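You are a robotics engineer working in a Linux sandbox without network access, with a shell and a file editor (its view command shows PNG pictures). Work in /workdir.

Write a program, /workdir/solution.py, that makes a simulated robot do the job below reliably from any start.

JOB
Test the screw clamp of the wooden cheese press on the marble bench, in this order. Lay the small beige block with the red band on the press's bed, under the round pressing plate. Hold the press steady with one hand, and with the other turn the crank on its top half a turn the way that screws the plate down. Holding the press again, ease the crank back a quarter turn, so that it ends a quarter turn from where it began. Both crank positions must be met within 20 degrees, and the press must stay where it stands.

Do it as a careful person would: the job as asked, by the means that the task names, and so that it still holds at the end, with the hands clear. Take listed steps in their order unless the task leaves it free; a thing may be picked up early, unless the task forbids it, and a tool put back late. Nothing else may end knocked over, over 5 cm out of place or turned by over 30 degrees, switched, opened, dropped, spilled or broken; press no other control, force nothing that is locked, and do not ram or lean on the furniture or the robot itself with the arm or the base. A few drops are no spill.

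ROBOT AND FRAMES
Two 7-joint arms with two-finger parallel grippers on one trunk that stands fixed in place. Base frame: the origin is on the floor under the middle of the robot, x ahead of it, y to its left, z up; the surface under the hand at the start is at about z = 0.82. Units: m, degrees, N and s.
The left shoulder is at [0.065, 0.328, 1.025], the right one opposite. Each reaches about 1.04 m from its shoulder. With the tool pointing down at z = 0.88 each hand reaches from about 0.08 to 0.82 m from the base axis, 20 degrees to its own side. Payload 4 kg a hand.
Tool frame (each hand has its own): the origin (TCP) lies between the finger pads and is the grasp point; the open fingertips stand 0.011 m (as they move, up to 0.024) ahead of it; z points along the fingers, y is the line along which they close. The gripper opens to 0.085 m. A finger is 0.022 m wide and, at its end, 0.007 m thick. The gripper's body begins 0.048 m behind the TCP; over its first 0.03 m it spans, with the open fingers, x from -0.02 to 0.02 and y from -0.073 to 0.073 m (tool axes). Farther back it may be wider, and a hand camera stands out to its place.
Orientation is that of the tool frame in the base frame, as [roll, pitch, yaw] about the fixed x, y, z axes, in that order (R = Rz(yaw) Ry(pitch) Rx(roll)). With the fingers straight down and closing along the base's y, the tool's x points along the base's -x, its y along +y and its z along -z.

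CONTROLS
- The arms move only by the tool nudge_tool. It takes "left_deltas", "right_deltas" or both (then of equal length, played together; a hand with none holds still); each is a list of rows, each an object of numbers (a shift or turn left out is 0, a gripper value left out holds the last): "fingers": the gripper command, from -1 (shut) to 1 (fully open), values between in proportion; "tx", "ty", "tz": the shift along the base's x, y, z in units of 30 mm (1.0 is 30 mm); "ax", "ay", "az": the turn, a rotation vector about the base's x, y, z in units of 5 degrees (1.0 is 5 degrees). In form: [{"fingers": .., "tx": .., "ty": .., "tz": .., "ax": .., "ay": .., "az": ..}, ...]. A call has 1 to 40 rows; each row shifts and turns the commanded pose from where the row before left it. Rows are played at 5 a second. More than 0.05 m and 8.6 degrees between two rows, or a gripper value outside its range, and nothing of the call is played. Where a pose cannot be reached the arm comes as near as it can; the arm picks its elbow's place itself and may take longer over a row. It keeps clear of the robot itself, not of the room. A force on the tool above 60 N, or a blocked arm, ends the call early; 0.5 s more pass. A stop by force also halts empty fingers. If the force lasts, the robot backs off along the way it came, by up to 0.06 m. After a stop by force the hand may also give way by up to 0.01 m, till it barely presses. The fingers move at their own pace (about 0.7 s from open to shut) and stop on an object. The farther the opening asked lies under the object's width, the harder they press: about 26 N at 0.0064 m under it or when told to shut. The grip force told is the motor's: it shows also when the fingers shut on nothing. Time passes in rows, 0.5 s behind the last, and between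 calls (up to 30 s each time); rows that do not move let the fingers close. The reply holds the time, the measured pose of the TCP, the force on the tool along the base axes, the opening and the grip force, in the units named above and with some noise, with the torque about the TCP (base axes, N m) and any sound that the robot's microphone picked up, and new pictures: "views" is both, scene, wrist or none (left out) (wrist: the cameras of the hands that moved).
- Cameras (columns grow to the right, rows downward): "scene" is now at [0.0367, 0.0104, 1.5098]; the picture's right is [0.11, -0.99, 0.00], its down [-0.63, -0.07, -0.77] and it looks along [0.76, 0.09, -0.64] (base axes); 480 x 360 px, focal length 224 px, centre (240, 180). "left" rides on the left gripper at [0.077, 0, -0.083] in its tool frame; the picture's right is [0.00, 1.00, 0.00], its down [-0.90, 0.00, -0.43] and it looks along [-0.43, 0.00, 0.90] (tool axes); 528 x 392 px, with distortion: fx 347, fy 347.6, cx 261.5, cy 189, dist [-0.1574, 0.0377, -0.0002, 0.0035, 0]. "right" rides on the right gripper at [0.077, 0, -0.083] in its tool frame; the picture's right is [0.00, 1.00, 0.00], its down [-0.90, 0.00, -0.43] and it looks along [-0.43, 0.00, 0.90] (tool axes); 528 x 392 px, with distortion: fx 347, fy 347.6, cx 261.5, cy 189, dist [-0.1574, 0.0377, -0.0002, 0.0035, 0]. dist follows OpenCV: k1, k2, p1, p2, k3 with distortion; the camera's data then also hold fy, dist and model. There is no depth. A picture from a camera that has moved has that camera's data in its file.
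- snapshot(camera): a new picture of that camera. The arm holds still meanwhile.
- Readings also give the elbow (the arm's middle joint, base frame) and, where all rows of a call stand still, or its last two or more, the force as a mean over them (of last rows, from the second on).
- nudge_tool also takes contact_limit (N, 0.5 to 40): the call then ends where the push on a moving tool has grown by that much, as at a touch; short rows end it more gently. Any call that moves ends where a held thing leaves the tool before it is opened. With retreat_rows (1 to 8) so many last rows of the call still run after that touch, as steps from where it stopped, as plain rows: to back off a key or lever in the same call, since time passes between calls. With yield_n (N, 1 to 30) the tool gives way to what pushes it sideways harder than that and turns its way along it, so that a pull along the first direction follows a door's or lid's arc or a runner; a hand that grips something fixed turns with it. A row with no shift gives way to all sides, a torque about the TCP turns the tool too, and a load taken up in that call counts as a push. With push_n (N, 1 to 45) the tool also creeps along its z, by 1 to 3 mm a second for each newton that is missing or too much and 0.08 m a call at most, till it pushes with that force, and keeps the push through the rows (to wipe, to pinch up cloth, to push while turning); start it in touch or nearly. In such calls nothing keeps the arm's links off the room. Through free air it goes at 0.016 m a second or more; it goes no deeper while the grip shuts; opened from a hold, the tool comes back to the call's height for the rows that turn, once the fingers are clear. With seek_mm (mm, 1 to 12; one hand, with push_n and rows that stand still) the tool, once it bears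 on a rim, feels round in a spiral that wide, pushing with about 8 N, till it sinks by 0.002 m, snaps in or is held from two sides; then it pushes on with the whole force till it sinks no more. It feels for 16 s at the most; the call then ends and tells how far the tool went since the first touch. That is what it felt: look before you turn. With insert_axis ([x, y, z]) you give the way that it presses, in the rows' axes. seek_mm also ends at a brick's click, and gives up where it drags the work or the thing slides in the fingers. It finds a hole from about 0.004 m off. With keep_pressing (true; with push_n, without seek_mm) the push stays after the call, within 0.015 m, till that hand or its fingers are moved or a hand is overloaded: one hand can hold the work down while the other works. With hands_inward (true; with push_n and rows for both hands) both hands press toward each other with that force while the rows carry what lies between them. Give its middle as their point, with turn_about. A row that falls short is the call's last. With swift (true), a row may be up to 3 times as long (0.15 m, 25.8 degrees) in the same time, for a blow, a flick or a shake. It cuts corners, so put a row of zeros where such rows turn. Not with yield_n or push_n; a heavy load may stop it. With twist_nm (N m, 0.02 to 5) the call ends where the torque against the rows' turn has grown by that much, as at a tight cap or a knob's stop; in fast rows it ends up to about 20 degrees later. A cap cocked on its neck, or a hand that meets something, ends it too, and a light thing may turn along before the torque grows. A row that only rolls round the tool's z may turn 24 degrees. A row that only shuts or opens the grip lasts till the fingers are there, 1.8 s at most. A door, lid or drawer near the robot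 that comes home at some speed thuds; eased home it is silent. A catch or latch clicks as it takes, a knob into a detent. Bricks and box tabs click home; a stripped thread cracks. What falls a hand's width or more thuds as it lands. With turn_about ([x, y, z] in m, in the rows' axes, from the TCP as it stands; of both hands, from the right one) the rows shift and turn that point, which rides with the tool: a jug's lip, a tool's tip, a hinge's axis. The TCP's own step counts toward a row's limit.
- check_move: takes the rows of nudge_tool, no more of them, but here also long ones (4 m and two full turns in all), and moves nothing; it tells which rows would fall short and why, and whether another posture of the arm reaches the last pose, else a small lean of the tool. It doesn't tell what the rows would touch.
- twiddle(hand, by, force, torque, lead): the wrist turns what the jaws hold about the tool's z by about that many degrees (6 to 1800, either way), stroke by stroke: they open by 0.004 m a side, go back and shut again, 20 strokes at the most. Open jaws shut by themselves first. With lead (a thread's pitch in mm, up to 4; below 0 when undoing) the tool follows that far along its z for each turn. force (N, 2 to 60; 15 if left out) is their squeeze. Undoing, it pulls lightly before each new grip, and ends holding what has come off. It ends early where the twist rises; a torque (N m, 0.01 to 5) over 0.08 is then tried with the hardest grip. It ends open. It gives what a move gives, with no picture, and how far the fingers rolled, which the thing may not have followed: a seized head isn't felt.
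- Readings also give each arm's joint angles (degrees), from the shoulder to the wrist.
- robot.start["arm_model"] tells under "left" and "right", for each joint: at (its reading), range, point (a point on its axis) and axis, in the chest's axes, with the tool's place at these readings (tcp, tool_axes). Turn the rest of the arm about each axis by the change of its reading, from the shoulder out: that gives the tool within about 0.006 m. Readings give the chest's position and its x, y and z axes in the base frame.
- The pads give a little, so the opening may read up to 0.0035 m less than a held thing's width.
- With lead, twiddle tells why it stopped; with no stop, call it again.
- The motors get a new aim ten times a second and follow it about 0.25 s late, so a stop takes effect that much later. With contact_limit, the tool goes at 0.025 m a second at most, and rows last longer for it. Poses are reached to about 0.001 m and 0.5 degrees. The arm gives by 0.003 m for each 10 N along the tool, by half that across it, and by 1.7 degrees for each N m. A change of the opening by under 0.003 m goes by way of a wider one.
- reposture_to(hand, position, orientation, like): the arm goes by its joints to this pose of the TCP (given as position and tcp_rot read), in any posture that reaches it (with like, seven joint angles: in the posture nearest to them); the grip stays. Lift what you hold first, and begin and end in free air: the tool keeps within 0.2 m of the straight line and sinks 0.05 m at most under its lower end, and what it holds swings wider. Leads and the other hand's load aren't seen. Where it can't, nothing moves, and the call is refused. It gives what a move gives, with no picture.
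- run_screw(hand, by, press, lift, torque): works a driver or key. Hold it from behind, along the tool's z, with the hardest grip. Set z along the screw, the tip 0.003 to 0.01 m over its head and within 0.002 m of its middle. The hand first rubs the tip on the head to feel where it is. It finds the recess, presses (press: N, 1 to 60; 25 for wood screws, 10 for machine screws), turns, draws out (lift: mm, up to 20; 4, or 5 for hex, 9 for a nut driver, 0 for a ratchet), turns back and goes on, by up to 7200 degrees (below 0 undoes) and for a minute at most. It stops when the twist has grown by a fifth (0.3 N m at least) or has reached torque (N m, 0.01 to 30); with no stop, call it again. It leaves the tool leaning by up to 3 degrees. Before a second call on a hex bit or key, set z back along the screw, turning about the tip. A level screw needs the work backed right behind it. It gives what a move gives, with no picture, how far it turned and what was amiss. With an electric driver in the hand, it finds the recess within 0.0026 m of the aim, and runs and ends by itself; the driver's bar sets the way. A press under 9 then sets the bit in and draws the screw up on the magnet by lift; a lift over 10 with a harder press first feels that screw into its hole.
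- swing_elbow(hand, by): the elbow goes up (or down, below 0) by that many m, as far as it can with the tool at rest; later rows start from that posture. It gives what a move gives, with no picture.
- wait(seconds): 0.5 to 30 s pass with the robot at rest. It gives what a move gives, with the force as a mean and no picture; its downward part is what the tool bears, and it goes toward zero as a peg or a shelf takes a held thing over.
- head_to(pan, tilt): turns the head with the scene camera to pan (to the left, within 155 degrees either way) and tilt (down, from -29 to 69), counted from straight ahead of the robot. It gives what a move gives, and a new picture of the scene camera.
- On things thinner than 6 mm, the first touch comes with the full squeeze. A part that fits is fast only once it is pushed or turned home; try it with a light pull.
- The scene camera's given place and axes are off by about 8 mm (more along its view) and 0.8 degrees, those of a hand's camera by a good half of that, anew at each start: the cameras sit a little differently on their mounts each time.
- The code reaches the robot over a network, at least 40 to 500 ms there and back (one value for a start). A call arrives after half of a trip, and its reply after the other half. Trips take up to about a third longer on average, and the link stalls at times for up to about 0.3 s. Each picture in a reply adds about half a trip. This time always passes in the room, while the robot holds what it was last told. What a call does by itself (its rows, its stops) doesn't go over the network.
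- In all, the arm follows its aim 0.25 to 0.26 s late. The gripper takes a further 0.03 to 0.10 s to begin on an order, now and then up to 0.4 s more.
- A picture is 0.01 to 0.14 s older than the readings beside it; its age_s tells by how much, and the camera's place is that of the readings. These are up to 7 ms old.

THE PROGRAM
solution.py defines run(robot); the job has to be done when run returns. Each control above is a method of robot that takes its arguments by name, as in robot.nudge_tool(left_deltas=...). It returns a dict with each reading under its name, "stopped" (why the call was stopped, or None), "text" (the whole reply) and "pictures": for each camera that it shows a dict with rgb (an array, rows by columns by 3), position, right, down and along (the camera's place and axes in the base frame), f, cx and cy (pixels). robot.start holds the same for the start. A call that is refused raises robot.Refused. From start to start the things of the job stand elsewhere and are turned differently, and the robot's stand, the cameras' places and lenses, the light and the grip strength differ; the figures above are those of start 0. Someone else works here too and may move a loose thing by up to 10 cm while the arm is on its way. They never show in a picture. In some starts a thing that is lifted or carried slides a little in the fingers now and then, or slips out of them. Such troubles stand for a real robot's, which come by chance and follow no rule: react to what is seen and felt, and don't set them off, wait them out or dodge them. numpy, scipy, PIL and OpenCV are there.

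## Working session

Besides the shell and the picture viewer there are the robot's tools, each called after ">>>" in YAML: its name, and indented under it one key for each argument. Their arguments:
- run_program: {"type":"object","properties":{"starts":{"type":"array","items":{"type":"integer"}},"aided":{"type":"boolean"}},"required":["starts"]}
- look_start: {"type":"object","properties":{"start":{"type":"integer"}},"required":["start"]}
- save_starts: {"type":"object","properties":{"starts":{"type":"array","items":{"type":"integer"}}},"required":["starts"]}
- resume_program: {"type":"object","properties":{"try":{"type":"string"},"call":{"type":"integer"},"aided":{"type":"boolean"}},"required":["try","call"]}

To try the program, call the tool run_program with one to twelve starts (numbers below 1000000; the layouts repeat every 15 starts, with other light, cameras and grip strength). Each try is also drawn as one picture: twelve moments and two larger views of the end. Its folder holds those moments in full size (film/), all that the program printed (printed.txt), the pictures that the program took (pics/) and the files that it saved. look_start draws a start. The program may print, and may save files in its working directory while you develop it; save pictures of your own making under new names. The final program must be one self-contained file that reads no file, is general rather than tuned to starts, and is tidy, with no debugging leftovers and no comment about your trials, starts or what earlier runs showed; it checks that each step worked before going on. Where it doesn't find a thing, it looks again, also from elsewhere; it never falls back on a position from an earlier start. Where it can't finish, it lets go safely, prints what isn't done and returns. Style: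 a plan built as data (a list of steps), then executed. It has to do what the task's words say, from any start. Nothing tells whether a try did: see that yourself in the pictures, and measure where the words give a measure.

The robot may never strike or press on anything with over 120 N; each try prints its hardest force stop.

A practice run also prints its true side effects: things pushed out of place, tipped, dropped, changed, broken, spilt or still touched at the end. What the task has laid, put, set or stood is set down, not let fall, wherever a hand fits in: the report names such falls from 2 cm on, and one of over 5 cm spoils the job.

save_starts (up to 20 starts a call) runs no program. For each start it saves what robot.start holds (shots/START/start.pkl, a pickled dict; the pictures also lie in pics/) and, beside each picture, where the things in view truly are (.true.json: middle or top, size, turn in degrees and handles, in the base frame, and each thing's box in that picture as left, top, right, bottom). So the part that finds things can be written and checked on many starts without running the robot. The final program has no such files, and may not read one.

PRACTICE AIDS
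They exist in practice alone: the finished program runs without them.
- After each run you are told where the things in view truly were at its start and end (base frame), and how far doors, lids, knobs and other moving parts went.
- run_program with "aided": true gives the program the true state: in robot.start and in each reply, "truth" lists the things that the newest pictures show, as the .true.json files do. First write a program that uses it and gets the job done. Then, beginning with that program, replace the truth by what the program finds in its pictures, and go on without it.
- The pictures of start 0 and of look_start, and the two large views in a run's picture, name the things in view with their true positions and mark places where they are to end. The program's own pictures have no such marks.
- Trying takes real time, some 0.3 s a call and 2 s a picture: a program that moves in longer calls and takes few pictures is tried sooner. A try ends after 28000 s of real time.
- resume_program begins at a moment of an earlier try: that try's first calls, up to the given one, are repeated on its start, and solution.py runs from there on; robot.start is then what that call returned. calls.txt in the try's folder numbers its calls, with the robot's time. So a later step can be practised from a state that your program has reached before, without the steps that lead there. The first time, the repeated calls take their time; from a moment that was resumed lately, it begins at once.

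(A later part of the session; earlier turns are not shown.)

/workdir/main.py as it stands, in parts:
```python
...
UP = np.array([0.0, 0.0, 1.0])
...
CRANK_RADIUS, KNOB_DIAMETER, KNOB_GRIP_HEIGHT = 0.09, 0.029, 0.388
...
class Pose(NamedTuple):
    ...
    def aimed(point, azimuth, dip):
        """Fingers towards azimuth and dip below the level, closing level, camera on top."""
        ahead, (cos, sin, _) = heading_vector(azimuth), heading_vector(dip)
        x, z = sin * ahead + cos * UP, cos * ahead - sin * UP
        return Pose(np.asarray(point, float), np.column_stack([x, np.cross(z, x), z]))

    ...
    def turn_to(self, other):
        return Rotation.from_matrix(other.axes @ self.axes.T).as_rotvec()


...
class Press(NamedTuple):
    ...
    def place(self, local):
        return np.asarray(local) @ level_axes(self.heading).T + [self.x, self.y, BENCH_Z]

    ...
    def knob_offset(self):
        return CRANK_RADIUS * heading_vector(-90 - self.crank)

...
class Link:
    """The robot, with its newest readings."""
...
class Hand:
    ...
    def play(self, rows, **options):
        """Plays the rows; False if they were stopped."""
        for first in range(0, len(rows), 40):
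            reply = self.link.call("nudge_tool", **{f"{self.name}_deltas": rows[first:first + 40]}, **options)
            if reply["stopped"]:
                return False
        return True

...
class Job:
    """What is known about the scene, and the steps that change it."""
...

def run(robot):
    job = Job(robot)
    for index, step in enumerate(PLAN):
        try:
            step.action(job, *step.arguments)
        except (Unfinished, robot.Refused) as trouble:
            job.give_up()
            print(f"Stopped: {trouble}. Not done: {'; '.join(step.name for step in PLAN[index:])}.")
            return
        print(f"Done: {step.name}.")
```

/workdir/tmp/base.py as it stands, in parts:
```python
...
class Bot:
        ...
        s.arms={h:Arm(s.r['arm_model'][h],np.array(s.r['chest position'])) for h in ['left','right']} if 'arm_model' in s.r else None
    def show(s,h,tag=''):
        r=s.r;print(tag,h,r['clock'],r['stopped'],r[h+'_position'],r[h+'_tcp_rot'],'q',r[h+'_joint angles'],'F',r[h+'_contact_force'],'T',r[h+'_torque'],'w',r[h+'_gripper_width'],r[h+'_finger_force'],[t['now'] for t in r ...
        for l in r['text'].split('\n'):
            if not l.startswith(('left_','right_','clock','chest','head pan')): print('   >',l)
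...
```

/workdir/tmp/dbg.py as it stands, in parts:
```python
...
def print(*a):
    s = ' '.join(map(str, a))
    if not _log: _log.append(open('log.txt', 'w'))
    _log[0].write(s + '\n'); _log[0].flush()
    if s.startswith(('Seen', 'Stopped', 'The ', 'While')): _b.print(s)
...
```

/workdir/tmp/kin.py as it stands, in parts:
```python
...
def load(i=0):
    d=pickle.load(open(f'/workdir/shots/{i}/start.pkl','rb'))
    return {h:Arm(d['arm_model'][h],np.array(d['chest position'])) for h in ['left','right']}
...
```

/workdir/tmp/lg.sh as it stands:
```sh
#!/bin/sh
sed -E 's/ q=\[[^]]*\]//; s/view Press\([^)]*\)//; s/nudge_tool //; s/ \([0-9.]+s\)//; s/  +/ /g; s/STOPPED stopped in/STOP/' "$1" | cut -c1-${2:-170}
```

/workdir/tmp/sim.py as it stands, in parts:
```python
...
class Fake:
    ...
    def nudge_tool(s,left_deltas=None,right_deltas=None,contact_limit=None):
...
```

View /workdir/runs/011_start8/film.png

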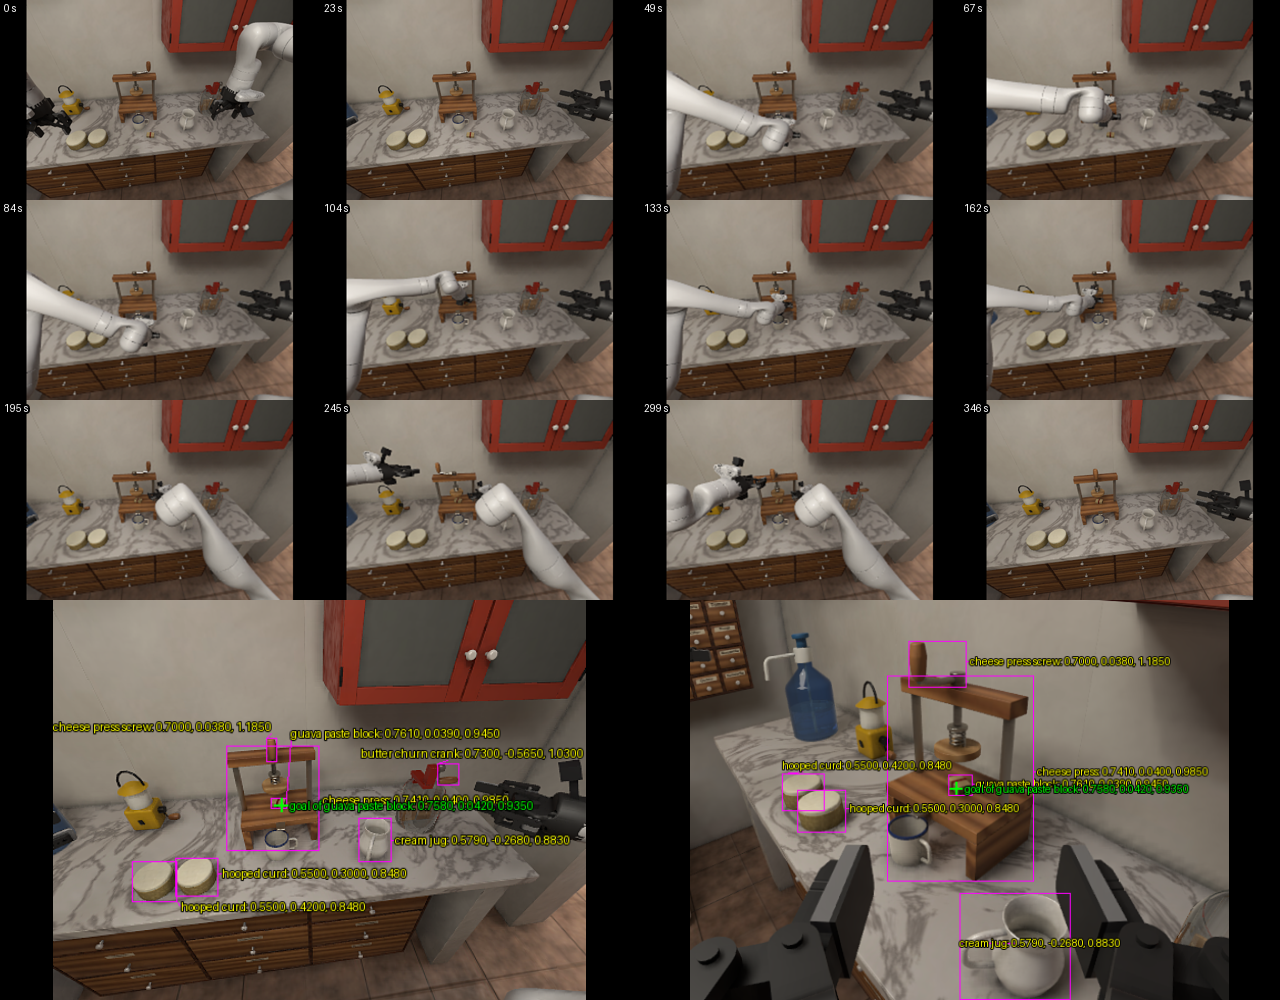

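```bash
cd /workdir && for d in runs/011_*; do echo $d; sed -n '/Done: draw the hands back/,$p' $d/log.txt | grep -E "w=0.0(1[89]|2[0-9])|let_go|n=2 t.*w=0.06" | grep -v '^ *<' | grep -v let_go | sed -E 's/ q=\[[^]]*\]//; s/nudge_tool //; s/  +/ /g' | cut -c1-150; done; sed -n 100,106p runs/011_start8/calls.txt | cut -c1-300
cat > solution.py <<'E'
import numpy as np
from scipy.spatial.transform import Rotation
exec(open('/workdir/main.py').read()) if False else None
E
python3 - <<'E'
s=open('/workdir/main.py').read()
s+='''

def run(robot):
    np.set_printoptions(precision=4, suppress=True, linewidth=200)
    link=Link(robot)
    def show(r):
        T={t['name']:t for t in r.get('truth') or []}
        b=T.get('guava paste block')
        print(np.round(r['left_position'],4),np.round(r['left_contact_force'],1),np.round(r['left_torque'],2),'|',np.round(r['right_position'],4),np.round(r['right_contact_force'],1),np.round(r['right_torque'],2),round(r['right_gripper_width'],4),b and (b['centre'][:2],b['yaw']))
    show(robot.start)
    press=Press(0.7679,0.0503,-0.9,177.8)
    def kp(angle):
        o=press._replace(crank=angle).knob_offset()
        return Pose.aimed(press.place(o+KNOB_GRIP_HEIGHT*UP),press.heading-25-15*o[1]/CRANK_RADIUS,15)
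    r=robot.start
    cur=Pose(np.array(r['left_position']),Rotation.from_euler('xyz',r['left_tcp_rot'],degrees=True).as_matrix())
    for a in np.linspace(177.8,88.4,19)[1:].reshape(-1,2):
        rows=[]
        for x in a:
            b=kp(x);rows.append(dict(zip(("tx","ty","tz","ax","ay","az"),np.r_[(b.point-cur.point)/.03,np.degrees(cur.turn_to(b))/5].tolist())));cur=b
        show(robot.nudge_tool(left_deltas=rows,contact_limit=25))
    r=robot.wait(seconds=1);show(r);print(r['text'])
'''
open('/workdir/solution.py','w').write(s.replace("link=Link(robot)\n    def show","def show"))
E
```

```text
runs/011_start0
#50 right n=6 t=138 p=[0.668 0.032 1.011] F=[ 0.9 -1.3 -0.6] w=0.0197/24 T [0.673, 0.149, 0.945] -71
#55 left n=6 t=158 p=[0.67 0.06 1.207] F=[0.1 2.1 0. ] w=0.0282/10 T [0.673, 0.149, 0.945] -71
#56 left n=38 t=170 p=[0.673 0.235 1.206] F=[-6.6 2. -4.8] w=0.0276/11 T [0.672, 0.15, 0.945] -72
 #57 left n=2 t=172 p=[0.671 0.235 1.206] F=[0.7 0.7 0.8] w=0.0654/0 T [0.672, 0.15, 0.945] -72
 #60 left n=2 t=179 p=[0.549 0.344 1.252] F=[ 0.2 0.3 -0.5] w=0.0654/0 T [0.672, 0.15, 0.945] -72
 #62 right n=2 t=182 p=[0.667 0.033 1.011] F=[-0.4 0.3 0.7] w=0.0654/0 T [0.672, 0.15, 0.945] -72
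 #66 right n=2 t=188 p=[ 0.524 -0.047 1.054] F=[ 0. 0.2 -1. ] w=0.0654/0 T [0.672, 0.15, 0.945] -72
#70 right n=6 t=200 p=[0.667 0.033 1.01 ] F=[-1.2 2.2 -0.2] w=0.0195/24 T [0.672, 0.15, 0.945] -72
 #71 left n=2 t=203 p=[0.543 0.349 1.253] F=[0.3 0. 0. ] w=0.0654/0 T [0.672, 0.15, 0.945] -72
#75 left n=6 t=215 p=[0.664 0.241 1.208] F=[2.2 3.1 1.8] w=0.0281/10 T [0.672, 0.15, 0.945] -72
#76 left n=19 t=221 p=[0.578 0.15 1.207] F=[ 0.1 5.4 -0.2] w=0.0281/10 T [0.671, 0.149, 0.945] -72
 #77 left n=2 t=223 p=[0.578 0.15 1.207] F=[0.4 0.3 1.1] w=0.0656/0 T [0.671, 0.149, 0.945] -72
 #80 left n=2 t=229 p=[0.43 0.222 1.252] F=[0. 0. 1.2] w=0.0656/0 T [0.671, 0.149, 0.945] -72
 #82 right n=2 t=232 p=[0.668 0.032 1.01 ] F=[0.6 0. 0. ] w=0.0649/0 T [0.671, 0.149, 0.945] -72
runs/011_start12
#61 right n=6 t=153 p=[ 0.718 -0.018 1.012] F=[ 2.1 -2.6 -1.1] w=0.0196/18 T [0.721, 0.101, 0.945] -160
#66 left n=6 t=175 p=[0.72 0.01 1.21] F=[ 0.7 -2.4 0.7] w=0.0281/8 T [0.721, 0.101, 0.945] -160
#67 left n=38 t=187 p=[0.723 0.189 1.205] F=[-5.3 -3.1 0.2] w=0.0281/9 T [0.72, 0.102, 0.945] -160
 #68 left n=2 t=189 p=[0.723 0.189 1.205] F=[ 0. -0.6 -0.7] w=0.0659/0 T [0.72, 0.102, 0.945] -160
 #71 left n=2 t=196 p=[0.597 0.297 1.251] F=[-0.3 -0.7 0.8] w=0.0659/0 T [0.72, 0.102, 0.945] -160
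 #73 right n=2 t=198 p=[ 0.717 -0.017 1.012] F=[ 0.5 -0.3 0.1] w=0.0654/0 T [0.72, 0.102, 0.945] -160
 #77 right n=2 t=205 p=[ 0.573 -0.098 1.054] F=[ 0.4 0.7 -1.1] w=0.0654/0 T [0.72, 0.102, 0.945] -160
#81 right n=6 t=216 p=[ 0.716 -0.017 1.011] F=[ 0.2 -2.1 -0.4] w=0.0196/18 T [0.72, 0.102, 0.945] -160
 #82 left n=2 t=219 p=[0.593 0.297 1.252] F=[-0.4 1.1 -0.2] w=0.0659/0 T [0.72, 0.102, 0.945] -160
#86 left n=6 t=230 p=[0.719 0.191 1.208] F=[ 1.5 3.1 -1.3] w=0.0281/10 T [0.72, 0.102, 0.945] -160
#87 left n=20 t=237 p=[0.631 0.103 1.207] F=[ 1.8 5. -0.9] w=0.0281/9 T [0.72, 0.102, 0.945] -160
 #88 left n=2 t=238 p=[0.631 0.103 1.207] F=[-0.1 0.3 0.4] w=0.0659/0 T [0.72, 0.102, 0.945] -160
 #93 right n=2 t=250 p=[ 0.716 -0.016 1.011] F=[ 0.1 -0.6 0.9] w=0.0652/0 T [0.72, 0.102, 0.945] -160
runs/011_start14
#50 right n=6 t=154 p=[ 0.668 -0.018 1.008] F=[ 0.6 -1.1 0.1] w=0.0193/31 T [0.671, 0.101, 0.945] -69
#55 left n=6 t=174 p=[0.67 0.01 1.207] F=[ 0.5 0. -0.2] w=0.0278/11 T [0.671, 0.101, 0.945] -69
#56 left n=38 t=187 p=[0.671 0.188 1.209] F=[-5.2 -2. -3.1] w=0.0278/9 T [0.671, 0.102, 0.945] -70
 #57 left n=2 t=189 p=[0.671 0.188 1.209] F=[-0.5 -0.5 0.2] w=0.0657/0 T [0.67, 0.102, 0.945] -70
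 #60 left n=2 t=196 p=[0.543 0.294 1.252] F=[1.1 0. 0.1] w=0.0657/0 T [0.67, 0.102, 0.945] -70
 #62 right n=2 t=199 p=[ 0.667 -0.017 1.009] F=[0. 0.2 0.6] w=0.0656/0 T [0.67, 0.102, 0.945] -70
 #66 right n=2 t=208 p=[ 0.509 -0.058 1.055] F=[-0.7 1.1 0.6] w=0.0656/0 T [0.67, 0.102, 0.945] -70
#70 right n=6 t=220 p=[ 0.667 -0.017 1.011] F=[-0.8 -4.4 0.5] w=0.0196/32 T [0.67, 0.102, 0.945] -70
 #71 left n=2 t=223 p=[0.54 0.298 1.253] F=[ 0.2 -0.2 -0.3] w=0.0657/0 T [0.67, 0.102, 0.945] -70
#75 left n=6 t=236 p=[0.667 0.191 1.209] F=[ 0.4 0.3 -0.1] w=0.0280/11 T [0.67, 0.102, 0.945] -70
#76 left n=19 t=242 p=[0.585 0.104 1.208] F=[0.4 5.6 0.3] w=0.0280/10 T [0.67, 0.102, 0.945] -70
 #77 left n=2 t=244 p=[0.585 0.103 1.208] F=[-0.1 -0.2 -0.4] w=0.0655/0 T [0.67, 0.102, 0.945] -70
 #82 right n=2 t=257 p=[ 0.667 -0.016 1.011] F=[ 0.7 -0.1 0.4] w=0.0652/0 T [0.67, 0.102, 0.945] -70
runs/011_start4
#47 right n=6 t=142 p=[ 0.67 -0.067 1.011] F=[-1.7 1.2 0.8] w=0.0195/35 T [0.674, 0.047, 0.945] 19
#52 left n=6 t=164 p=[ 0.671 -0.04 1.209] F=[ 1.1 -0.1 0.6] w=0.0280/11 T [0.674, 0.047, 0.945] 19
#53 left n=38 t=176 p=[0.671 0.136 1.206] F=[-6.4 -0.4 0. ] w=0.0277/12 T [0.674, 0.047, 0.945] 19
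 #54 left n=2 t=178 p=[0.671 0.136 1.206] F=[-0.3 -0.1 -0.7] w=0.0652/0 T [0.674, 0.047, 0.945] 19
 #57 left n=2 t=185 p=[0.546 0.244 1.252] F=[0.8 0.6 0.3] w=0.0652/0 T [0.674, 0.047, 0.945] 19
 #59 right n=2 t=188 p=[ 0.671 -0.069 1.011] F=[-0.6 -0.5 0.3] w=0.0656/0 T [0.674, 0.047, 0.945] 19
 #63 right n=2 t=198 p=[ 0.554 -0.185 1.054] F=[0.7 0. 0.1] w=0.0656/0 T [0.674, 0.047, 0.945] 19
#67 right n=6 t=210 p=[ 0.668 -0.07 1.011] F=[-1.6 0.7 -0.5] w=0.0195/33 T [0.674, 0.047, 0.945] 19
 #68 left n=2 t=212 p=[0.543 0.247 1.252] F=[0.3 0.1 0. ] w=0.0652/0 T [0.674, 0.047, 0.945] 19
#72 left n=6 t=225 p=[0.666 0.139 1.208] F=[-0.1 2.4 0.1] w=0.0279/11 T [0.674, 0.047, 0.945] 19
#73 left n=19 t=232 p=[0.581 0.049 1.207] F=[ 0. 4.1 -0.5] w=0.0279/11 T [0.674, 0.047, 0.945] 20
 #74 left n=2 t=234 p=[0.581 0.049 1.207] F=[-0.3 0.1 -0.3] w=0.0655/0 T [0.674, 0.047, 0.945] 20
 #79 right n=2 t=245 p=[ 0.669 -0.07 1.012] F=[-0.6 -0.4 0.4] w=0.0657/0 T [0.674, 0.047, 0.945] 20
runs/011_start7
#47 right n=6 t=122 p=[ 0.918 -0.018 1.011] F=[-1. 2.2 -0.6] w=0.0194/27 T [0.921, 0.1, 0.945] -160
#52 left n=6 t=142 p=[0.919 0.01 1.208] F=[-0.6 -1.3 -0.1] w=0.0280/8 T [0.921, 0.1, 0.945] -160
#53 left n=38 t=154 p=[0.924 0.188 1.208] F=[-6.4 -2.5 0. ] w=0.0280/9 T [0.921, 0.1, 0.945] -160
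 #54 left n=2 t=156 p=[0.924 0.188 1.208] F=[-0.4 -0.1 0.4] w=0.0655/0 T [0.921, 0.1, 0.945] -160
 #57 left n=2 t=163 p=[0.798 0.296 1.252] F=[-0.3 -0.4 0.4] w=0.0655/0 T [0.921, 0.1, 0.945] -160
 #59 right n=2 t=166 p=[ 0.919 -0.019 1.012] F=[1.5 0.1 0.2] w=0.0657/0 T [0.921, 0.1, 0.945] -160
 #63 right n=2 t=172 p=[ 0.775 -0.099 1.055] F=[0.2 0.5 0.5] w=0.0657/0 T [0.921, 0.1, 0.945] -160
#67 right n=6 t=184 p=[ 0.917 -0.018 1.011] F=[ 0.9 -1.1 0.1] w=0.0197/27 T [0.921, 0.1, 0.945] -160
 #68 left n=2 t=187 p=[0.798 0.296 1.252] F=[-0.7 0.2 0.1] w=0.0655/0 T [0.921, 0.1, 0.945] -160
#72 left n=6 t=199 p=[0.921 0.19 1.209] F=[0.2 0.1 0.1] w=0.0278/9 T [0.921, 0.1, 0.945] -160
#73 left n=20 t=206 p=[0.831 0.104 1.208] F=[-1.5 5.9 0.4] w=0.0278/8 T [0.921, 0.1, 0.945] -160
 #74 left n=2 t=207 p=[0.831 0.104 1.208] F=[0.4 0.5 0. ] w=0.0653/0 T [0.921, 0.1, 0.945] -160
 #77 left n=2 t=214 p=[0.682 0.175 1.251] F=[0.7 0.2 1.5] w=0.0653/0 T [0.921, 0.1, 0.945] -160
 #79 right n=2 t=217 p=[ 0.917 -0.017 1.011] F=[-0.1 0. -0.1] w=0.0656/0 T [0.921, 0.1, 0.945] -160
runs/011_start8
#78 right n=6 t=198 p=[ 0.769 -0.067 1.012] F=[ 1.8 -2.7 0.1] w=0.0197/35 T [0.773, 0.047, 0.945] -109
#83 left n=6 t=218 p=[ 0.771 -0.04 1.208] F=[-0.6 -0.5 0.1] w=0.0281/15 T [0.773, 0.047, 0.945] -109
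#84 left n=38 t=231 p=[0.774 0.136 1.207] F=[-5.8 0.3 -1.9] w=0.0276/14 T [0.772, 0.049, 0.945] -110
 #85 left n=2 t=233 p=[0.772 0.136 1.207] F=[0.4 0. 0.6] w=0.0649/0 T [0.772, 0.049, 0.945] -110
 #88 left n=2 t=241 p=[0.648 0.244 1.251] F=[-0.3 -0.4 -0.7] w=0.0649/0 T [0.772, 0.049, 0.945] -110
 #90 right n=2 t=245 p=[ 0.769 -0.065 1.012] F=[0.5 0.3 0.5] w=0.0652/0 T [0.772, 0.049, 0.945] -110
 #94 right n=2 t=252 p=[ 0.623 -0.145 1.055] F=[ 0.1 -0.3 -0.6] w=0.0652/0 T [0.772, 0.049, 0.945] -110
#98 right n=6 t=265 p=[ 0.767 -0.066 1.011] F=[-1.9 1.9 -0.3] w=0.0193/34 T [0.772, 0.049, 0.945] -110
#103 left n=6 t=284 p=[0.766 0.141 1.207] F=[0. 3.1 0.3] w=0.0281/15 T [0.772, 0.049, 0.945] -110
#104 left n=19 t=291 p=[0.675 0.049 1.208] F=[-6.7 6.1 -0.7] w=0.0281/15 T [0.761, 0.039, 0.945] -105
 #105 left n=2 t=294 p=[0.673 0.049 1.208] F=[-0.4 -0.7 0.4] w=0.0656/0 T [0.761, 0.039, 0.945] -105
 #108 left n=2 t=301 p=[0.53 0.119 1.252] F=[ 0.2 -1.6 0.2] w=0.0656/0 T [0.761, 0.039, 0.945] -105
#112 left n=6 t=313 p=[0.668 0.051 1.209] F=[-0.2 -0.2 -0.2] w=0.0278/14 T [0.761, 0.039, 0.945] -105
#113 left n=4 t=316 p=[0.669 0.036 1.209] F=[-1.2 5.4 1.6] w=0.0278/14 T [0.761, 0.039, 0.945] -105
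 #114 left n=2 t=318 p=[0.669 0.035 1.209] F=[-0.2 0.2 0.2] w=0.0655/0 T [0.761, 0.039, 0.945] -105
 #117 left n=2 t=325 p=[0.516 0.093 1.253] F=[-0.6 0.2 0.2] w=0.0655/0 T [0.761, 0.039, 0.945] -105
 #119 right n=2 t=329 p=[ 0.769 -0.074 1.011] F=[-0.2 0.8 -0.6] w=0.0655/0 T [0.761, 0.039, 0.945] -105
100 271.7 s snapshot
101 274.1 s nudge_tool
102 282.0 s nudge_tool
103 284.3 s nudge_tool
104 291.0 s nudge_tool
105 293.5 s nudge_tool
106 296.6 s nudge_tool
```

>>> resume_program:
  try: "runs/011_start8"
  call: 103
  aided: true

```text
start 8: the program ran to its end; ended at 295 s after 10 calls; force stops 0; side effects: cheese press crank is still touched; cheese press is still touched; picture: runs/012_start8/film.png
truly, at the start (base frame, m): guava paste block middle [0.544, -0.022, 0.83], turned -102.0 degrees; cheese press bed top [0.77, 0.05, 0.935], turned -90.0 degrees; cheese press middle [0.752, 0.05, 0.985], turned -90.0 degrees; cheese press screw middle [0.77, -0.008, 1.185], turned to 0.0 degrees (shut 0.0, open 360.0); hooped curd middle [0.55, 0.3, 0.848], turned 90.0 degrees; cream jug middle [0.579, -0.268, 0.883], turned 150.0 degrees; hooped curd middle [0.55, 0.42, 0.848], turned 90.0 degrees; butter churn crank middle [0.73, -0.565, 1.03], turned to -0.0 degrees (shut 0.0, open 360.0)
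truly, at the end (base frame, m): guava paste block middle [0.771, 0.045, 0.945], turned -110.0 degrees; cheese press bed top [0.768, 0.05, 0.935], turned -90.0 degrees; cheese press middle [0.75, 0.05, 0.985], turned -90.0 degrees; cheese press screw middle [0.709, 0.052, 1.185], turned to 91.9 degrees (shut 0.0, open 360.0); sprung follower of the cheese press middle [0.768, 0.05, 1.025], slid to -0.0 (shut 0.0, open 0.02); cheese press spindle middle [0.768, 0.05, 1.083], slid to 0.0031 (shut 0.0, open 0.048); whey cup middle [0.635, 0.034, 0.858], turned -90.0 degrees; cream jug middle [0.579, -0.268, 0.883], turned 150.0 degrees; butter churn middle [0.737, -0.5, 0.95], turned -90.0 degrees
truly, parts that move: cheese press screw turns from 0 (shut) to 360 (open) degrees: 0 at the start, 0 to 177.9 on the way, 91.9 at the end; butter churn crank turns from 0 (shut) to 360 (open) degrees: -0 at the start, -0 to -0 on the way, -0 at the end; sprung follower of the cheese press slides from 0 (shut) to 20 (open) mm: -0 at the start, -0 to -0 on the way, -0 at the end; cheese press spindle slides from 0 (shut) to 48 (open) mm: 0 at the start, 0 to 5.9 on the way, 3.1 at the end; dishcloth drawer slides from 0 (shut) to 331 (open) mm: 0 at the start, 0 to 0 on the way, 0 at the end; mould drawer slides from 0 (shut) to 331 (open) mm: 0 at the start, 0 to 0 on the way, 0 at the end; lantern crank turns from 0 (shut) to 360 (open) degrees: -0 at the start, -0 to -0 on the way, -0 at the end; churn dasher turns from 0 (shut) to 360 (open) degrees: -0 at the start, -0 to -0 on the way, -0 at the end
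1 ] | [ 0.7672 -0.0658  1.0111] [-1.2  3.  -0.1] [-0.06  0.31  0.02] 0.0199 ([0.772, 0.046], -110.0)
[0.7535 0.1416 1.2072] [ 5.4  2.7 -0.4] [-0.06  0.02  0.18] | [ 0.7672 -0.0658  1.0111] [-2.   1.4  0.4] [-0.04 -0.13  0.02] 0.0199 ([0.772, 0.046], -110.0)
[0.7381 0.1393 1.2072] [ 1.7  6.5 -0.1] [-0.04 -0.02  0.2 ] | [ 0.7673 -0.0658  1.0111] [-0.7  1.9  0.4] [-0.05  0.26 -0.06] 0.0199 ([0.772, 0.046], -110.0)
[0.7251 0.1353 1.2072] [ 1.3  8.6 -0.8] [ 0.01 -0.03  0.22] | [ 0.7673 -0.0659  1.0111] [-2.3  1.8 -0.5] [-0.04  0.34  0.06] 0.0199 ([0.772, 0.046], -110.0)
[0.7129 0.1274 1.2078] [ 0.4 10.4  0.7] [-0.06  0.    0.22] | [ 0.7673 -0.0666  1.0111] [-1.5  0.9  0.6] [-0.01 -0.09  0.12] 0.0199 ([0.772, 0.046], -110.0)
[0.7004 0.1149 1.2074] [-3.3 10.2  0. ] [-0.1   0.03  0.11] | [ 0.7673 -0.0668  1.011 ] [-0.6 -0.4 -0.1] [0.   0.   0.17] 0.0199 ([0.771, 0.045], -110.0)
[0.6907 0.0997 1.2075] [ 0.   7.9 -0.4] [-0.03 -0.01  0.22] | [ 0.7673 -0.0669  1.011 ] [-1.7 -1.   0. ] [ 0.02 -0.23  0.15] 0.0199 ([0.771, 0.045], -110.0)
[0.684  0.0832 1.2073] [0.3 6.5 0.5] [-0.04  0.02  0.2 ] | [ 0.7674 -0.0669  1.011 ] [-0.6 -1.6  0.6] [0.06 0.14 0.  ] 0.0199 ([0.771, 0.045], -110.0)
[0.6804 0.0698 1.2073] [ 0.7  6.4 -0.3] [-0.06  0.03  0.17] | [ 0.7674 -0.0669  1.011 ] [-1.2 -2.1 -0.6] [-0.04  0.31  0.03] 0.0199 ([0.771, 0.045], -110.0)
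[0.6792 0.053  1.2073] [1.1 7.1 0.2] [-0.02 -0.02  0.13] | [ 0.7674 -0.0668  1.011 ] [-0.4 -1.   0.5] [-0.03  0.33  0.06] 0.0199 ([0.771, 0.045], -110.0)
[0.6792 0.0527 1.2073] [1.1 6.  0.1] [-0.02  0.01  0.19] | [ 0.7674 -0.0668  1.011 ] [-0.9 -1.4 -0.2] [-0.02 -0.08 -0.05] 0.0199 ([0.771, 0.045], -110.0)
clock: 295.2
left_position: [0.6792, 0.0527, 1.2073]
left_tcp_rot: [-179.3, -75.3, -25.7]
left_contact_force: [1.1, 6.0, 0.1]
left_mean force: [-0.03, 5.81, 0.07]
left_torque: [-0.02, 0.01, 0.19]
left_gripper_width: 0.0279
left_finger_force: 14.0
left_joint angles: [-27.5, 38.6, -83.2, 102.4, 123.3, 38.8, -93.8]
left_elbow: [0.2846, 0.4592, 1.3591]
right_position: [0.7674, -0.0668, 1.011]
right_tcp_rot: [180.0, -74.6, 29.2]
right_contact_force: [-0.9, -1.4, -0.2]
right_mean force: [-0.94, -1.47, 0.05]
right_torque: [-0.02, -0.08, -0.05]
right_gripper_width: 0.0199
right_finger_force: 37.6
right_joint angles: [47.7, 51.3, 54.0, 103.9, -147.1, 56.5, 123.9]
right_elbow: [0.2895, -0.0913, 1.2851]
chest position: [-0.0001, 0.0001, 1.0248]
chest axes: [[1.0, 0.0, 0.0], [0.0, 1.0, -0.0002], [0.0, 0.0002, 1.0]]
head pan, tilt: [-7.0, 38.2]
```

```bash
cd /workdir && cat > solution.py <<'E'
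import numpy as np
def run(robot):
    print(robot.start['text'])
    print([ (t['name'],t.get('centre'),t.get('yaw')) for t in robot.start.get('truth') or []])
    print(robot.wait(seconds=1)['text'])
E
ls runs/011_start8 runs/011_start8/film; head -3 runs/012_start8/printed.txt
```

```text
runs/011_start8:
calls.txt
film
film.png
log.txt
pics
printed.txt
solution.py

runs/011_start8/film:
00_0s.png
01_23s.png
02_49s.png
03_67s.png
04_84s.png
05_104s.png
06_133s.png
07_162s.png
08_195s.png
09_245s.png
10_299s.png
11_346s.png
[0.766  0.142  1.2071] [2.2 2.6 0.4] [-0.04  0.02 -0.1 ] | [ 0.7672 -0.0658  1.0111] [-1.2  3.  -0.1] [-0.06  0.31  0.02] 0.0199 ([0.772, 0.046], -110.0)
[0.7535 0.1416 1.2072] [ 5.4  2.7 -0.4] [-0.06  0.02  0.18] | [ 0.7672 -0.0658  1.0111] [-2.   1.4  0.4] [-0.04 -0.13  0.02] 0.0199 ([0.772, 0.046], -110.0)
[0.7381 0.1393 1.2072] [ 1.7  6.5 -0.1] [-0.04 -0.02  0.2 ] | [ 0.7673 -0.0658  1.0111] [-0.7  1.9  0.4] [-0.05  0.26 -0.06] 0.0199 ([0.772, 0.046], -110.0)
```

>>> resume_program:
  try: "runs/011_start8"
  call: 104
  aided: true

```text
start 8: the program ran to its end; ended at 288 s after 1 calls; force stops 0; side effects: cheese press crank is still touched; cheese press is still touched; picture: runs/013_start8/film.png
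truly, at the start (base frame, m): guava paste block middle [0.544, -0.022, 0.83], turned -102.0 degrees; cheese press bed top [0.77, 0.05, 0.935], turned -90.0 degrees; cheese press middle [0.752, 0.05, 0.985], turned -90.0 degrees; cheese press screw middle [0.77, -0.008, 1.185], turned to 0.0 degrees (shut 0.0, open 360.0); hooped curd middle [0.55, 0.3, 0.848], turned 90.0 degrees; cream jug middle [0.579, -0.268, 0.883], turned 150.0 degrees; hooped curd middle [0.55, 0.42, 0.848], turned 90.0 degrees; butter churn crank middle [0.73, -0.565, 1.03], turned to -0.0 degrees (shut 0.0, open 360.0)
truly, at the end (base frame, m): guava paste block middle [0.771, 0.046, 0.945], turned -110.0 degrees; cheese press bed top [0.768, 0.05, 0.935], turned -90.0 degrees; cheese press middle [0.75, 0.051, 0.985], turned -90.0 degrees; cheese press screw middle [0.71, 0.052, 1.185], turned to 91.4 degrees (shut 0.0, open 360.0); sprung follower of the cheese press middle [0.768, 0.05, 1.025], slid to -0.0 (shut 0.0, open 0.02); cheese press spindle middle [0.768, 0.05, 1.083], slid to 0.003 (shut 0.0, open 0.048); whey cup middle [0.635, 0.034, 0.858], turned -90.0 degrees; cream jug middle [0.579, -0.268, 0.883], turned 150.0 degrees; butter churn middle [0.737, -0.5, 0.95], turned -90.0 degrees
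truly, parts that move: cheese press screw turns from 0 (shut) to 360 (open) degrees: 0 at the start, 0 to 177.9 on the way, 91.4 at the end; butter churn crank turns from 0 (shut) to 360 (open) degrees: -0 at the start, -0 to -0 on the way, -0 at the end; sprung follower of the cheese press slides from 0 (shut) to 20 (open) mm: -0 at the start, -0 to -0 on the way, -0 at the end; cheese press spindle slides from 0 (shut) to 48 (open) mm: 5.9 at the start, 3 to 5.9 on the way, 3 at the end
clock: 285.9
left_position: [0.6789, 0.0528, 1.2074]
left_tcp_rot: [179.9, -75.1, -24.7]
left_contact_force: [1.2, 6.5, -0.3]
left_torque: [-0.04, 0.02, 0.13]
left_gripper_width: 0.028
left_finger_force: 14.3
left_joint angles: [-27.3, 38.7, -83.5, 102.2, 122.7, 39.4, -93.4]
left_elbow: [0.2828, 0.4597, 1.3576]
right_position: [0.767, -0.0667, 1.0111]
right_tcp_rot: [180.0, -74.6, 29.3]
right_contact_force: [-1.9, -0.9, -0.9]
right_torque: [-0.06, 0.03, 0.0]
right_gripper_width: 0.0198
right_finger_force: 38.2
right_joint angles: [47.7, 51.3, 54.0, 103.9, -147.1, 56.5, 123.9]
right_elbow: [0.2882, -0.0899, 1.2849]
left joints allow a turn about the tool's z of: [340.0, -160.0]
chest position: [-0.0001, 0.0001, 1.0248]
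chest axes: [[1.0, 0.0, 0.0], [0.0, 1.0, -0.0002], [0.0, 0.0002, 1.0]]
head pan, tilt: [-7.0, 38.2]
[('guava paste block', [0.771, 0.046, 0.945], -110.0), ('cheese press bed', None, -90.0), ('cheese press', [0.75, 0.051, 0.985], -90.0), ('cheese press screw', [0.71, 0.052, 1.185], None), ('sprung follower of the cheese press', [0.768, 0.05, 1.025], None), ('cheese press spindle', [0.768, 0.05, 1.083], None), ('whey cup', [0.635, 0.034, 0.858], -90.0), ('cream jug', [0.579, -0.268, 0.883], 150.0), ('butter churn', [0.737, -0.5, 0.95], -90.0)]
clock: 287.8
left_position: [0.6789, 0.0526, 1.2074]
left_tcp_rot: [179.9, -75.1, -24.7]
left_contact_force: [0.2, 6.8, 0.2]
left_mean force: [0.47, 5.92, -0.05]
left_torque: [-0.05, -0.03, 0.16]
left_gripper_width: 0.028
left_finger_force: 14.7
left_joint angles: [-27.3, 38.7, -83.5, 102.2, 122.7, 39.4, -93.4]
left_elbow: [0.2853, 0.4572, 1.3552]
right_position: [0.767, -0.0667, 1.0111]
right_tcp_rot: [180.0, -74.6, 29.2]
right_contact_force: [-1.4, -0.7, -0.6]
right_mean force: [-1.32, -0.34, 0.1]
right_torque: [0.01, 0.06, -0.01]
right_gripper_width: 0.0198
right_finger_force: 38.5
right_joint angles: [47.7, 51.2, 54.0, 103.9, -147.1, 56.5, 123.9]
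right_elbow: [0.2882, -0.0899, 1.2849]
chest position: [-0.0001, 0.0001, 1.0248]
chest axes: [[1.0, 0.0, 0.0], [0.0, 1.0, -0.0002], [0.0, 0.0002, 1.0]]
head pan, tilt: [-7.0, 38.2]
```

```bash
cd /workdir && cat > tmp/arcs.py <<'E'


def run(robot):
    np.set_printoptions(precision=4, suppress=True, linewidth=200)
    job=Job.__new__(Job);job.link=Link(robot);job.link.readings=dict(pickle.load(open('/workdir/shots/8/start.pkl','rb')) if False else robot.start)
    def show(r,tag=''):
        T={t['name']:t for t in r.get('truth') or []}
        b=T.get('cheese press')
        print(tag,'%.0f'%r['clock'],np.round(r['left_position'],4),np.round(r['left_contact_force'],1),'|',np.round(r['right_position'],4),np.round(r['right_contact_force'],1),b and (b['centre'],b['yaw']),r.get('stopped') or '')
    r=robot.start;show(r)
    press=Press(0.7679,0.0503,-0.9,177.8)
    def kp(angle):
        o=press._replace(crank=angle).knob_offset()
        return Pose.aimed(press.place(o+KNOB_GRIP_HEIGHT*UP),press.heading-25-15*o[1]/CRANK_RADIUS,15)
    for k in range(14):
        cur=Pose(np.array(r['left_position']),Rotation.from_euler('xyz',r['left_tcp_rot'],degrees=True).as_matrix())
        rows=[]
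        for x in (np.linspace(177.8,88.4,19) if k%2==0 else np.linspace(88.4,177.8,19))[1:]:
            b=kp(x);rows.append(dict(zip(("tx","ty","tz","ax","ay","az"),np.r_[(b.point-cur.point)/.03,np.degrees(cur.turn_to(b))/5].tolist())));cur=b
        r=robot.nudge_tool(left_deltas=rows+[{}],contact_limit=25);show(r,k)
E
cat main.py tmp/arcs.py > solution.py
```

```text
(no output)
```

>>> resume_program:
  try: "runs/011_start8"
  call: 103
  aided: true

```text
start 8: the program ran to its end; ended at 375 s after 14 calls; force stops 0; side effects: cheese press crank is still touched; cheese press is still touched; picture: runs/014_start8/film.png
truly, at the start (base frame, m): guava paste block middle [0.544, -0.022, 0.83], turned -102.0 degrees; cheese press bed top [0.77, 0.05, 0.935], turned -90.0 degrees; cheese press middle [0.752, 0.05, 0.985], turned -90.0 degrees; cheese press screw middle [0.77, -0.008, 1.185], turned to 0.0 degrees (shut 0.0, open 360.0); hooped curd middle [0.55, 0.3, 0.848], turned 90.0 degrees; cream jug middle [0.579, -0.268, 0.883], turned 150.0 degrees; hooped curd middle [0.55, 0.42, 0.848], turned 90.0 degrees; butter churn crank middle [0.73, -0.565, 1.03], turned to -0.0 degrees (shut 0.0, open 360.0)
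truly, at the end (base frame, m): guava paste block middle [0.77, 0.046, 0.945], turned -109.0 degrees; cheese press bed top [0.767, 0.05, 0.935], turned -89.0 degrees; cheese press middle [0.75, 0.05, 0.985], turned -89.0 degrees; cheese press screw middle [0.757, 0.108, 1.185], turned to 171.3 degrees (shut 0.0, open 360.0); sprung follower of the cheese press middle [0.767, 0.05, 1.022], slid to -0.0 (shut 0.0, open 0.02); cheese press spindle middle [0.767, 0.05, 1.08], slid to 0.0057 (shut 0.0, open 0.048); whey cup middle [0.635, 0.034, 0.858], turned -90.0 degrees; cream jug middle [0.579, -0.268, 0.883], turned 150.0 degrees; butter churn middle [0.737, -0.5, 0.95], turned -90.0 degrees
truly, parts that move: cheese press screw turns from 0 (shut) to 360 (open) degrees: 0 at the start, 0 to 177.9 on the way, 171.3 at the end; butter churn crank turns from 0 (shut) to 360 (open) degrees: -0 at the start, -0 to -0 on the way, -0 at the end; sprung follower of the cheese press slides from 0 (shut) to 20 (open) mm: -0 at the start, -0 to -0 on the way, -0 at the end; cheese press spindle slides from 0 (shut) to 48 (open) mm: 5.9 at the start, 3.1 to 5.9 on the way, 5.7 at the end
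 279 [0.766  0.142  1.2071] [2.2 2.6 0.4] | [ 0.7672 -0.0658  1.0111] [-1.2  3.  -0.1] ([0.751, 0.052, 0.985], -91.0) 
0 286 [0.6791 0.0523 1.2076] [0.  6.  0.6] | [ 0.7672 -0.0675  1.011 ] [-1.9 -2.5  0.2] ([0.749, 0.049, 0.985], -90.0) 
1 293 [0.7596 0.1311 1.2082] [-5.4 -1.  -0.1] | [ 0.7673 -0.0674  1.011 ] [-0.7 -3.7 -0.3] ([0.749, 0.049, 0.985], -90.0) 
2 300 [0.684  0.0594 1.2084] [ 0.2  5.7 -0.2] | [ 0.7704 -0.0659  1.0111] [7.5 2.  0.7] ([0.75, 0.051, 0.985], -89.0) 
3 307 [0.761  0.1291 1.2073] [-3.7 -2.  -1.9] | [ 0.7682 -0.0667  1.0109] [2.2 0.  1.4] ([0.749, 0.05, 0.985], -89.0) 
4 314 [0.6816 0.0616 1.2079] [-0.7  7.4 -1.1] | [ 0.7708 -0.0664  1.011 ] [7.  1.7 0.6] ([0.751, 0.05, 0.985], -89.0) 
5 321 [0.7622 0.1291 1.2078] [-3.8 -2.6 -2.6] | [ 0.7687 -0.0671  1.0109] [ 3.4 -0.7  2.2] ([0.75, 0.05, 0.985], -89.0) 
6 328 [0.6826 0.0605 1.2083] [-0.6  6.7 -1.5] | [ 0.7705 -0.0665  1.0109] [7.9 0.7 1. ] ([0.75, 0.05, 0.985], -89.0) 
7 334 [0.7603 0.1295 1.2082] [-5.4 -0.8 -2.3] | [ 0.7681 -0.0672  1.011 ] [ 2.3 -0.7 -0.2] ([0.749, 0.05, 0.985], -89.0) 
8 341 [0.6834 0.0599 1.2083] [-0.6  6.1 -0.1] | [ 0.771  -0.066   1.0108] [8.7 1.9 0. ] ([0.751, 0.051, 0.985], -88.0) 
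9 348 [0.7619 0.1292 1.208 ] [-3.8 -2.9 -1.7] | [ 0.7683 -0.067   1.0109] [ 2.7 -0.6  0.2] ([0.75, 0.05, 0.985], -89.0) 
10 355 [0.6826 0.0602 1.2081] [0.2 6.2 0.6] | [ 0.7709 -0.0663  1.0108] [8.1 1.6 1.5] ([0.751, 0.05, 0.985], -88.0) 
11 361 [0.7614 0.1311 1.2082] [-6.7  1.1 -1.9] | [ 0.7683 -0.0673  1.0108] [ 3.1 -2.   0.3] ([0.75, 0.05, 0.985], -89.0) 
12 368 [0.6813 0.0578 1.2077] [-0.5  6.1  0.4] | [ 0.7702 -0.0667  1.0108] [7.1 1.  1.4] ([0.75, 0.05, 0.985], -89.0) 
13 375 [0.762  0.13   1.2077] [-4.8 -1.  -2.9] | [ 0.7684 -0.0671  1.0107] [ 3.3 -0.6  0.5] ([0.75, 0.05, 0.985], -89.0)
```

```bash
cd /workdir && tmp/lg.sh runs/011_start8/log.txt 190 | sed -n '15,165p' | grep -E "^ *#.*(w=0.0(3|4)[0-9]*/[1-9]|STOP)|approach_block  =>|approach_block =>|slipped|< locate" | cut -c1-200
```

```text
< locate_block => [left,Block([ 0.545 -0.022 0.82 ],77.2,0.02)] 
< approach_block => Grasp(left,s3,dip52,az-20,pd52,[ 0.715 -0.008 0.935]) 
 #19 left n=6 t=58 p=[ 0.536 -0.02 0.848] F=[-0.4 0. 0.9] w=0.0480/32 T [0.544, -0.022, 0.83] -103
 #20 left n=10 t=61 p=[ 0.54 -0.022 0.988] F=[0.3 0.2 0.4] w=0.0384/0 STOP row 9 (left hand): the held thing left the tool; the commanded pose is now the measured one T [0.545, -0.023, 0.83]
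The block slipped out of the fingers.
< locate_block => [left,Block([ 0.546 -0.023 0.82 ],75.6,0.02)] 
< approach_block => Grasp(left,s3,dip52,az-20,pd52,[ 0.715 -0.008 0.935]) 
 #37 left n=6 t=94 p=[ 0.539 -0.021 0.85 ] F=[-0.2 -0.1 0.5] w=0.0478/33 T [0.545, -0.023, 0.83] -104
 #38 left n=10 t=97 p=[ 0.552 -0.056 0.987] F=[-0.9 0.4 -1.4] w=0.0478/33 T [0.559, -0.058, 0.967] -110
 #39 left n=8 t=104 p=[ 0.709 -0.004 0.988] F=[ 0.5 -0.3 -0.6] w=0.0478/33 T [0.715, -0.006, 0.968] -110
 #40 left n=22 t=108 p=[ 0.709 -0.005 0.965] F=[ 0. -1.2 1.3] w=0.0478/33 STOP row 15 (left hand): the force on the tool changed by as much as was asked; the commanded pose now lies on the r
< locate_block => [left,Block([ 0.716 -0.009 0.935],66.6,0.02)] 
< approach_block => Grasp(left,s3,dip30,az-20,pd30,[0.771 0.049 0.935]) 
 #52 left n=6 t=132 p=[ 0.709 -0.005 0.959] F=[ 0.4 -0.7 3.3] w=0.0479/33 T [0.716, -0.007, 0.945] -109
The block slipped out of the fingers.
< locate_block => [left,Block([ 0.716 -0.009 0.935],73.1,0.02)] 
< approach_block => Grasp(left,s3,dip30,az-20,pd30,[0.771 0.049 0.935]) 
 #65 left n=6 t=156 p=[ 0.71 -0.005 0.958] F=[-0.1 -0.3 0.9] w=0.0480/33 T [0.717, -0.008, 0.945] -109
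 #66 left n=2 t=158 p=[ 0.71 -0.007 0.966] F=[-0.2 -0.4 -1.1] w=0.0480/33 T [0.717, -0.01, 0.953] -109
 #67 left n=5 t=162 p=[0.765 0.05 0.967] F=[ 0.1 0.3 -0.3] w=0.0480/33 T [0.773, 0.047, 0.954] -109
 #68 left n=13 t=164 p=[0.765 0.051 0.959] F=[-0.4 0.3 -0.2] w=0.0480/33 STOP row 8 (left hand): the force on the tool changed by as much as was asked; the commanded pose now lies on the row
< locate_block => [left,Block([0.773 0.047 0.935],72.6,0.02)] 
```

```bash
cd /workdir && grep -A8 "#52 " runs/011_start8/log.txt | cut -c1-330; grep "#20 " runs/011_start8/log.txt; sed -n '50,56p' runs/011_start8/calls.txt; grep -h -B1 "slipped" runs/00[89]*/log.txt runs/010*/log.txt | cut -c1-260
```

```text
  #52 nudge_tool left n=6 t=132 p=[ 0.709 -0.005  0.959] F=[ 0.4 -0.7  3.3] w=0.0479/33 q=[  -2   55  -59   99  129   51 -106] T [0.716, -0.007, 0.945] -109
< take_block  => Block([ 0.716 -0.008  0.935],71.3,0.02) (0.2s) 
> carry_block Block([ 0.716 -0.008  0.935],71.3,0.02) Grasp(left,s3,dip30,az-20,pd30,[0.771 0.049 0.935])
  #53 nudge_tool left n=2 t=133 p=[ 0.709 -0.006  0.965] F=[ 0.3 -0.5 -0.5] w=0.0500/0 q=[  -2   55  -60   99  129   50 -106] T [0.716, -0.008, 0.951] -110
The block slipped out of the fingers.
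< carry_block  => [ 0.709 -0.006  0.935] (0.0s) 
#54 nudge_tool left n=1 t=134 p=[ 0.709 -0.006  0.965] F=[ 0.  -0.2  0.2] w=0.0770/0 q=[  -2   55  -60   99  129   50 -106] T [0.716, -0.009, 0.945] -109
#55 nudge_tool left n=4 t=138 p=[0.659 0.01  0.995] F=[ 0.4  0.5 -0.1] w=0.0770/0 q=[  -5   48  -63  108  126   52 -109] T [0.716, -0.009, 0.945] -109
> locate_block left [ 0.709 -0.006  0.935]
  #20 nudge_tool left n=10 t=61 p=[ 0.54  -0.022  0.988] F=[0.3 0.2 0.4] w=0.0384/0 q=[  5  42 -68 100  83  61 -90] STOPPED stopped in row 9 (left hand): the held thing left the tool; the commanded pose is now the measured one T [0.545, -0.023, 0.83] -104
50 126.6 s snapshot
51 129.3 s nudge_tool
52 131.8 s nudge_tool
53 133.1 s nudge_tool
54 134.5 s nudge_tool
55 138.0 s nudge_tool
56 140.3 s nudge_tool
  #20 nudge_tool right n=14 t=53 p=[0.499 0.046 0.988] F=[-0.7  0.3  0.2] w=0.0380/0 q=[  7  37 -66 104 -99 -54  92] STOPPED stopped in row 14 (right hand): the held thing left the tool; the commanded pose is now the measured one T [0.467, 0.124, 0.83] -46
The block slipped out of the fingers.
--
  #39 nudge_tool right n=12 t=84 p=[0.502 0.041 0.988] F=[ 0.1 -0.4 -0.8] w=0.0379/0 q=[   8   35  -63  104 -101  -53   92] STOPPED stopped in row 12 (right hand): the held thing left the tool; the commanded pose is now the measured one T [0.488, 0.08, 0.83] -
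The block slipped out of the fingers.
--
  #56 nudge_tool right n=10 t=111 p=[0.481 0.076 0.978] F=[-0.1  0.7 -0.6] w=0.0383/0 q=[  8  36 -63 106 -99 -45 100] STOPPED stopped in row 7 (right hand): the held thing left the tool; the commanded pose is now the measured one T [0.488, 0.08, 0.83] -57
The block slipped out of the fingers.
--
  #20 nudge_tool left n=15 t=54 p=[0.551 0.163 0.988] F=[ 0.8  0.7 -0.1] w=0.0383/0 q=[-31  36 -77 106  60  49 -50] STOPPED stopped in row 15 (left hand): the held thing left the tool; the commanded pose is now the measured one T [0.549, 0.077, 0.83] -105
The block slipped out of the fingers.
--
  #39 nudge_tool left n=11 t=92 p=[0.552 0.165 0.987] F=[ 0.1  0.9 -0.1] w=0.0381/0 q=[-37  49 -94 117  89  58 -72] T [0.556, 0.123, 0.83] -109
The block slipped out of the fingers.
--
  #56 nudge_tool left n=9 t=122 p=[0.549 0.126 0.977] F=[-0.8 -0.1  1.5] w=0.0377/0 q=[-28  47 -88 116  90  58 -78] STOPPED stopped in row 7 (left hand): the held thing left the tool; the commanded pose is now the measured one T [0.557, 0.123, 0.83] -109
The block slipped out of the fingers.
```

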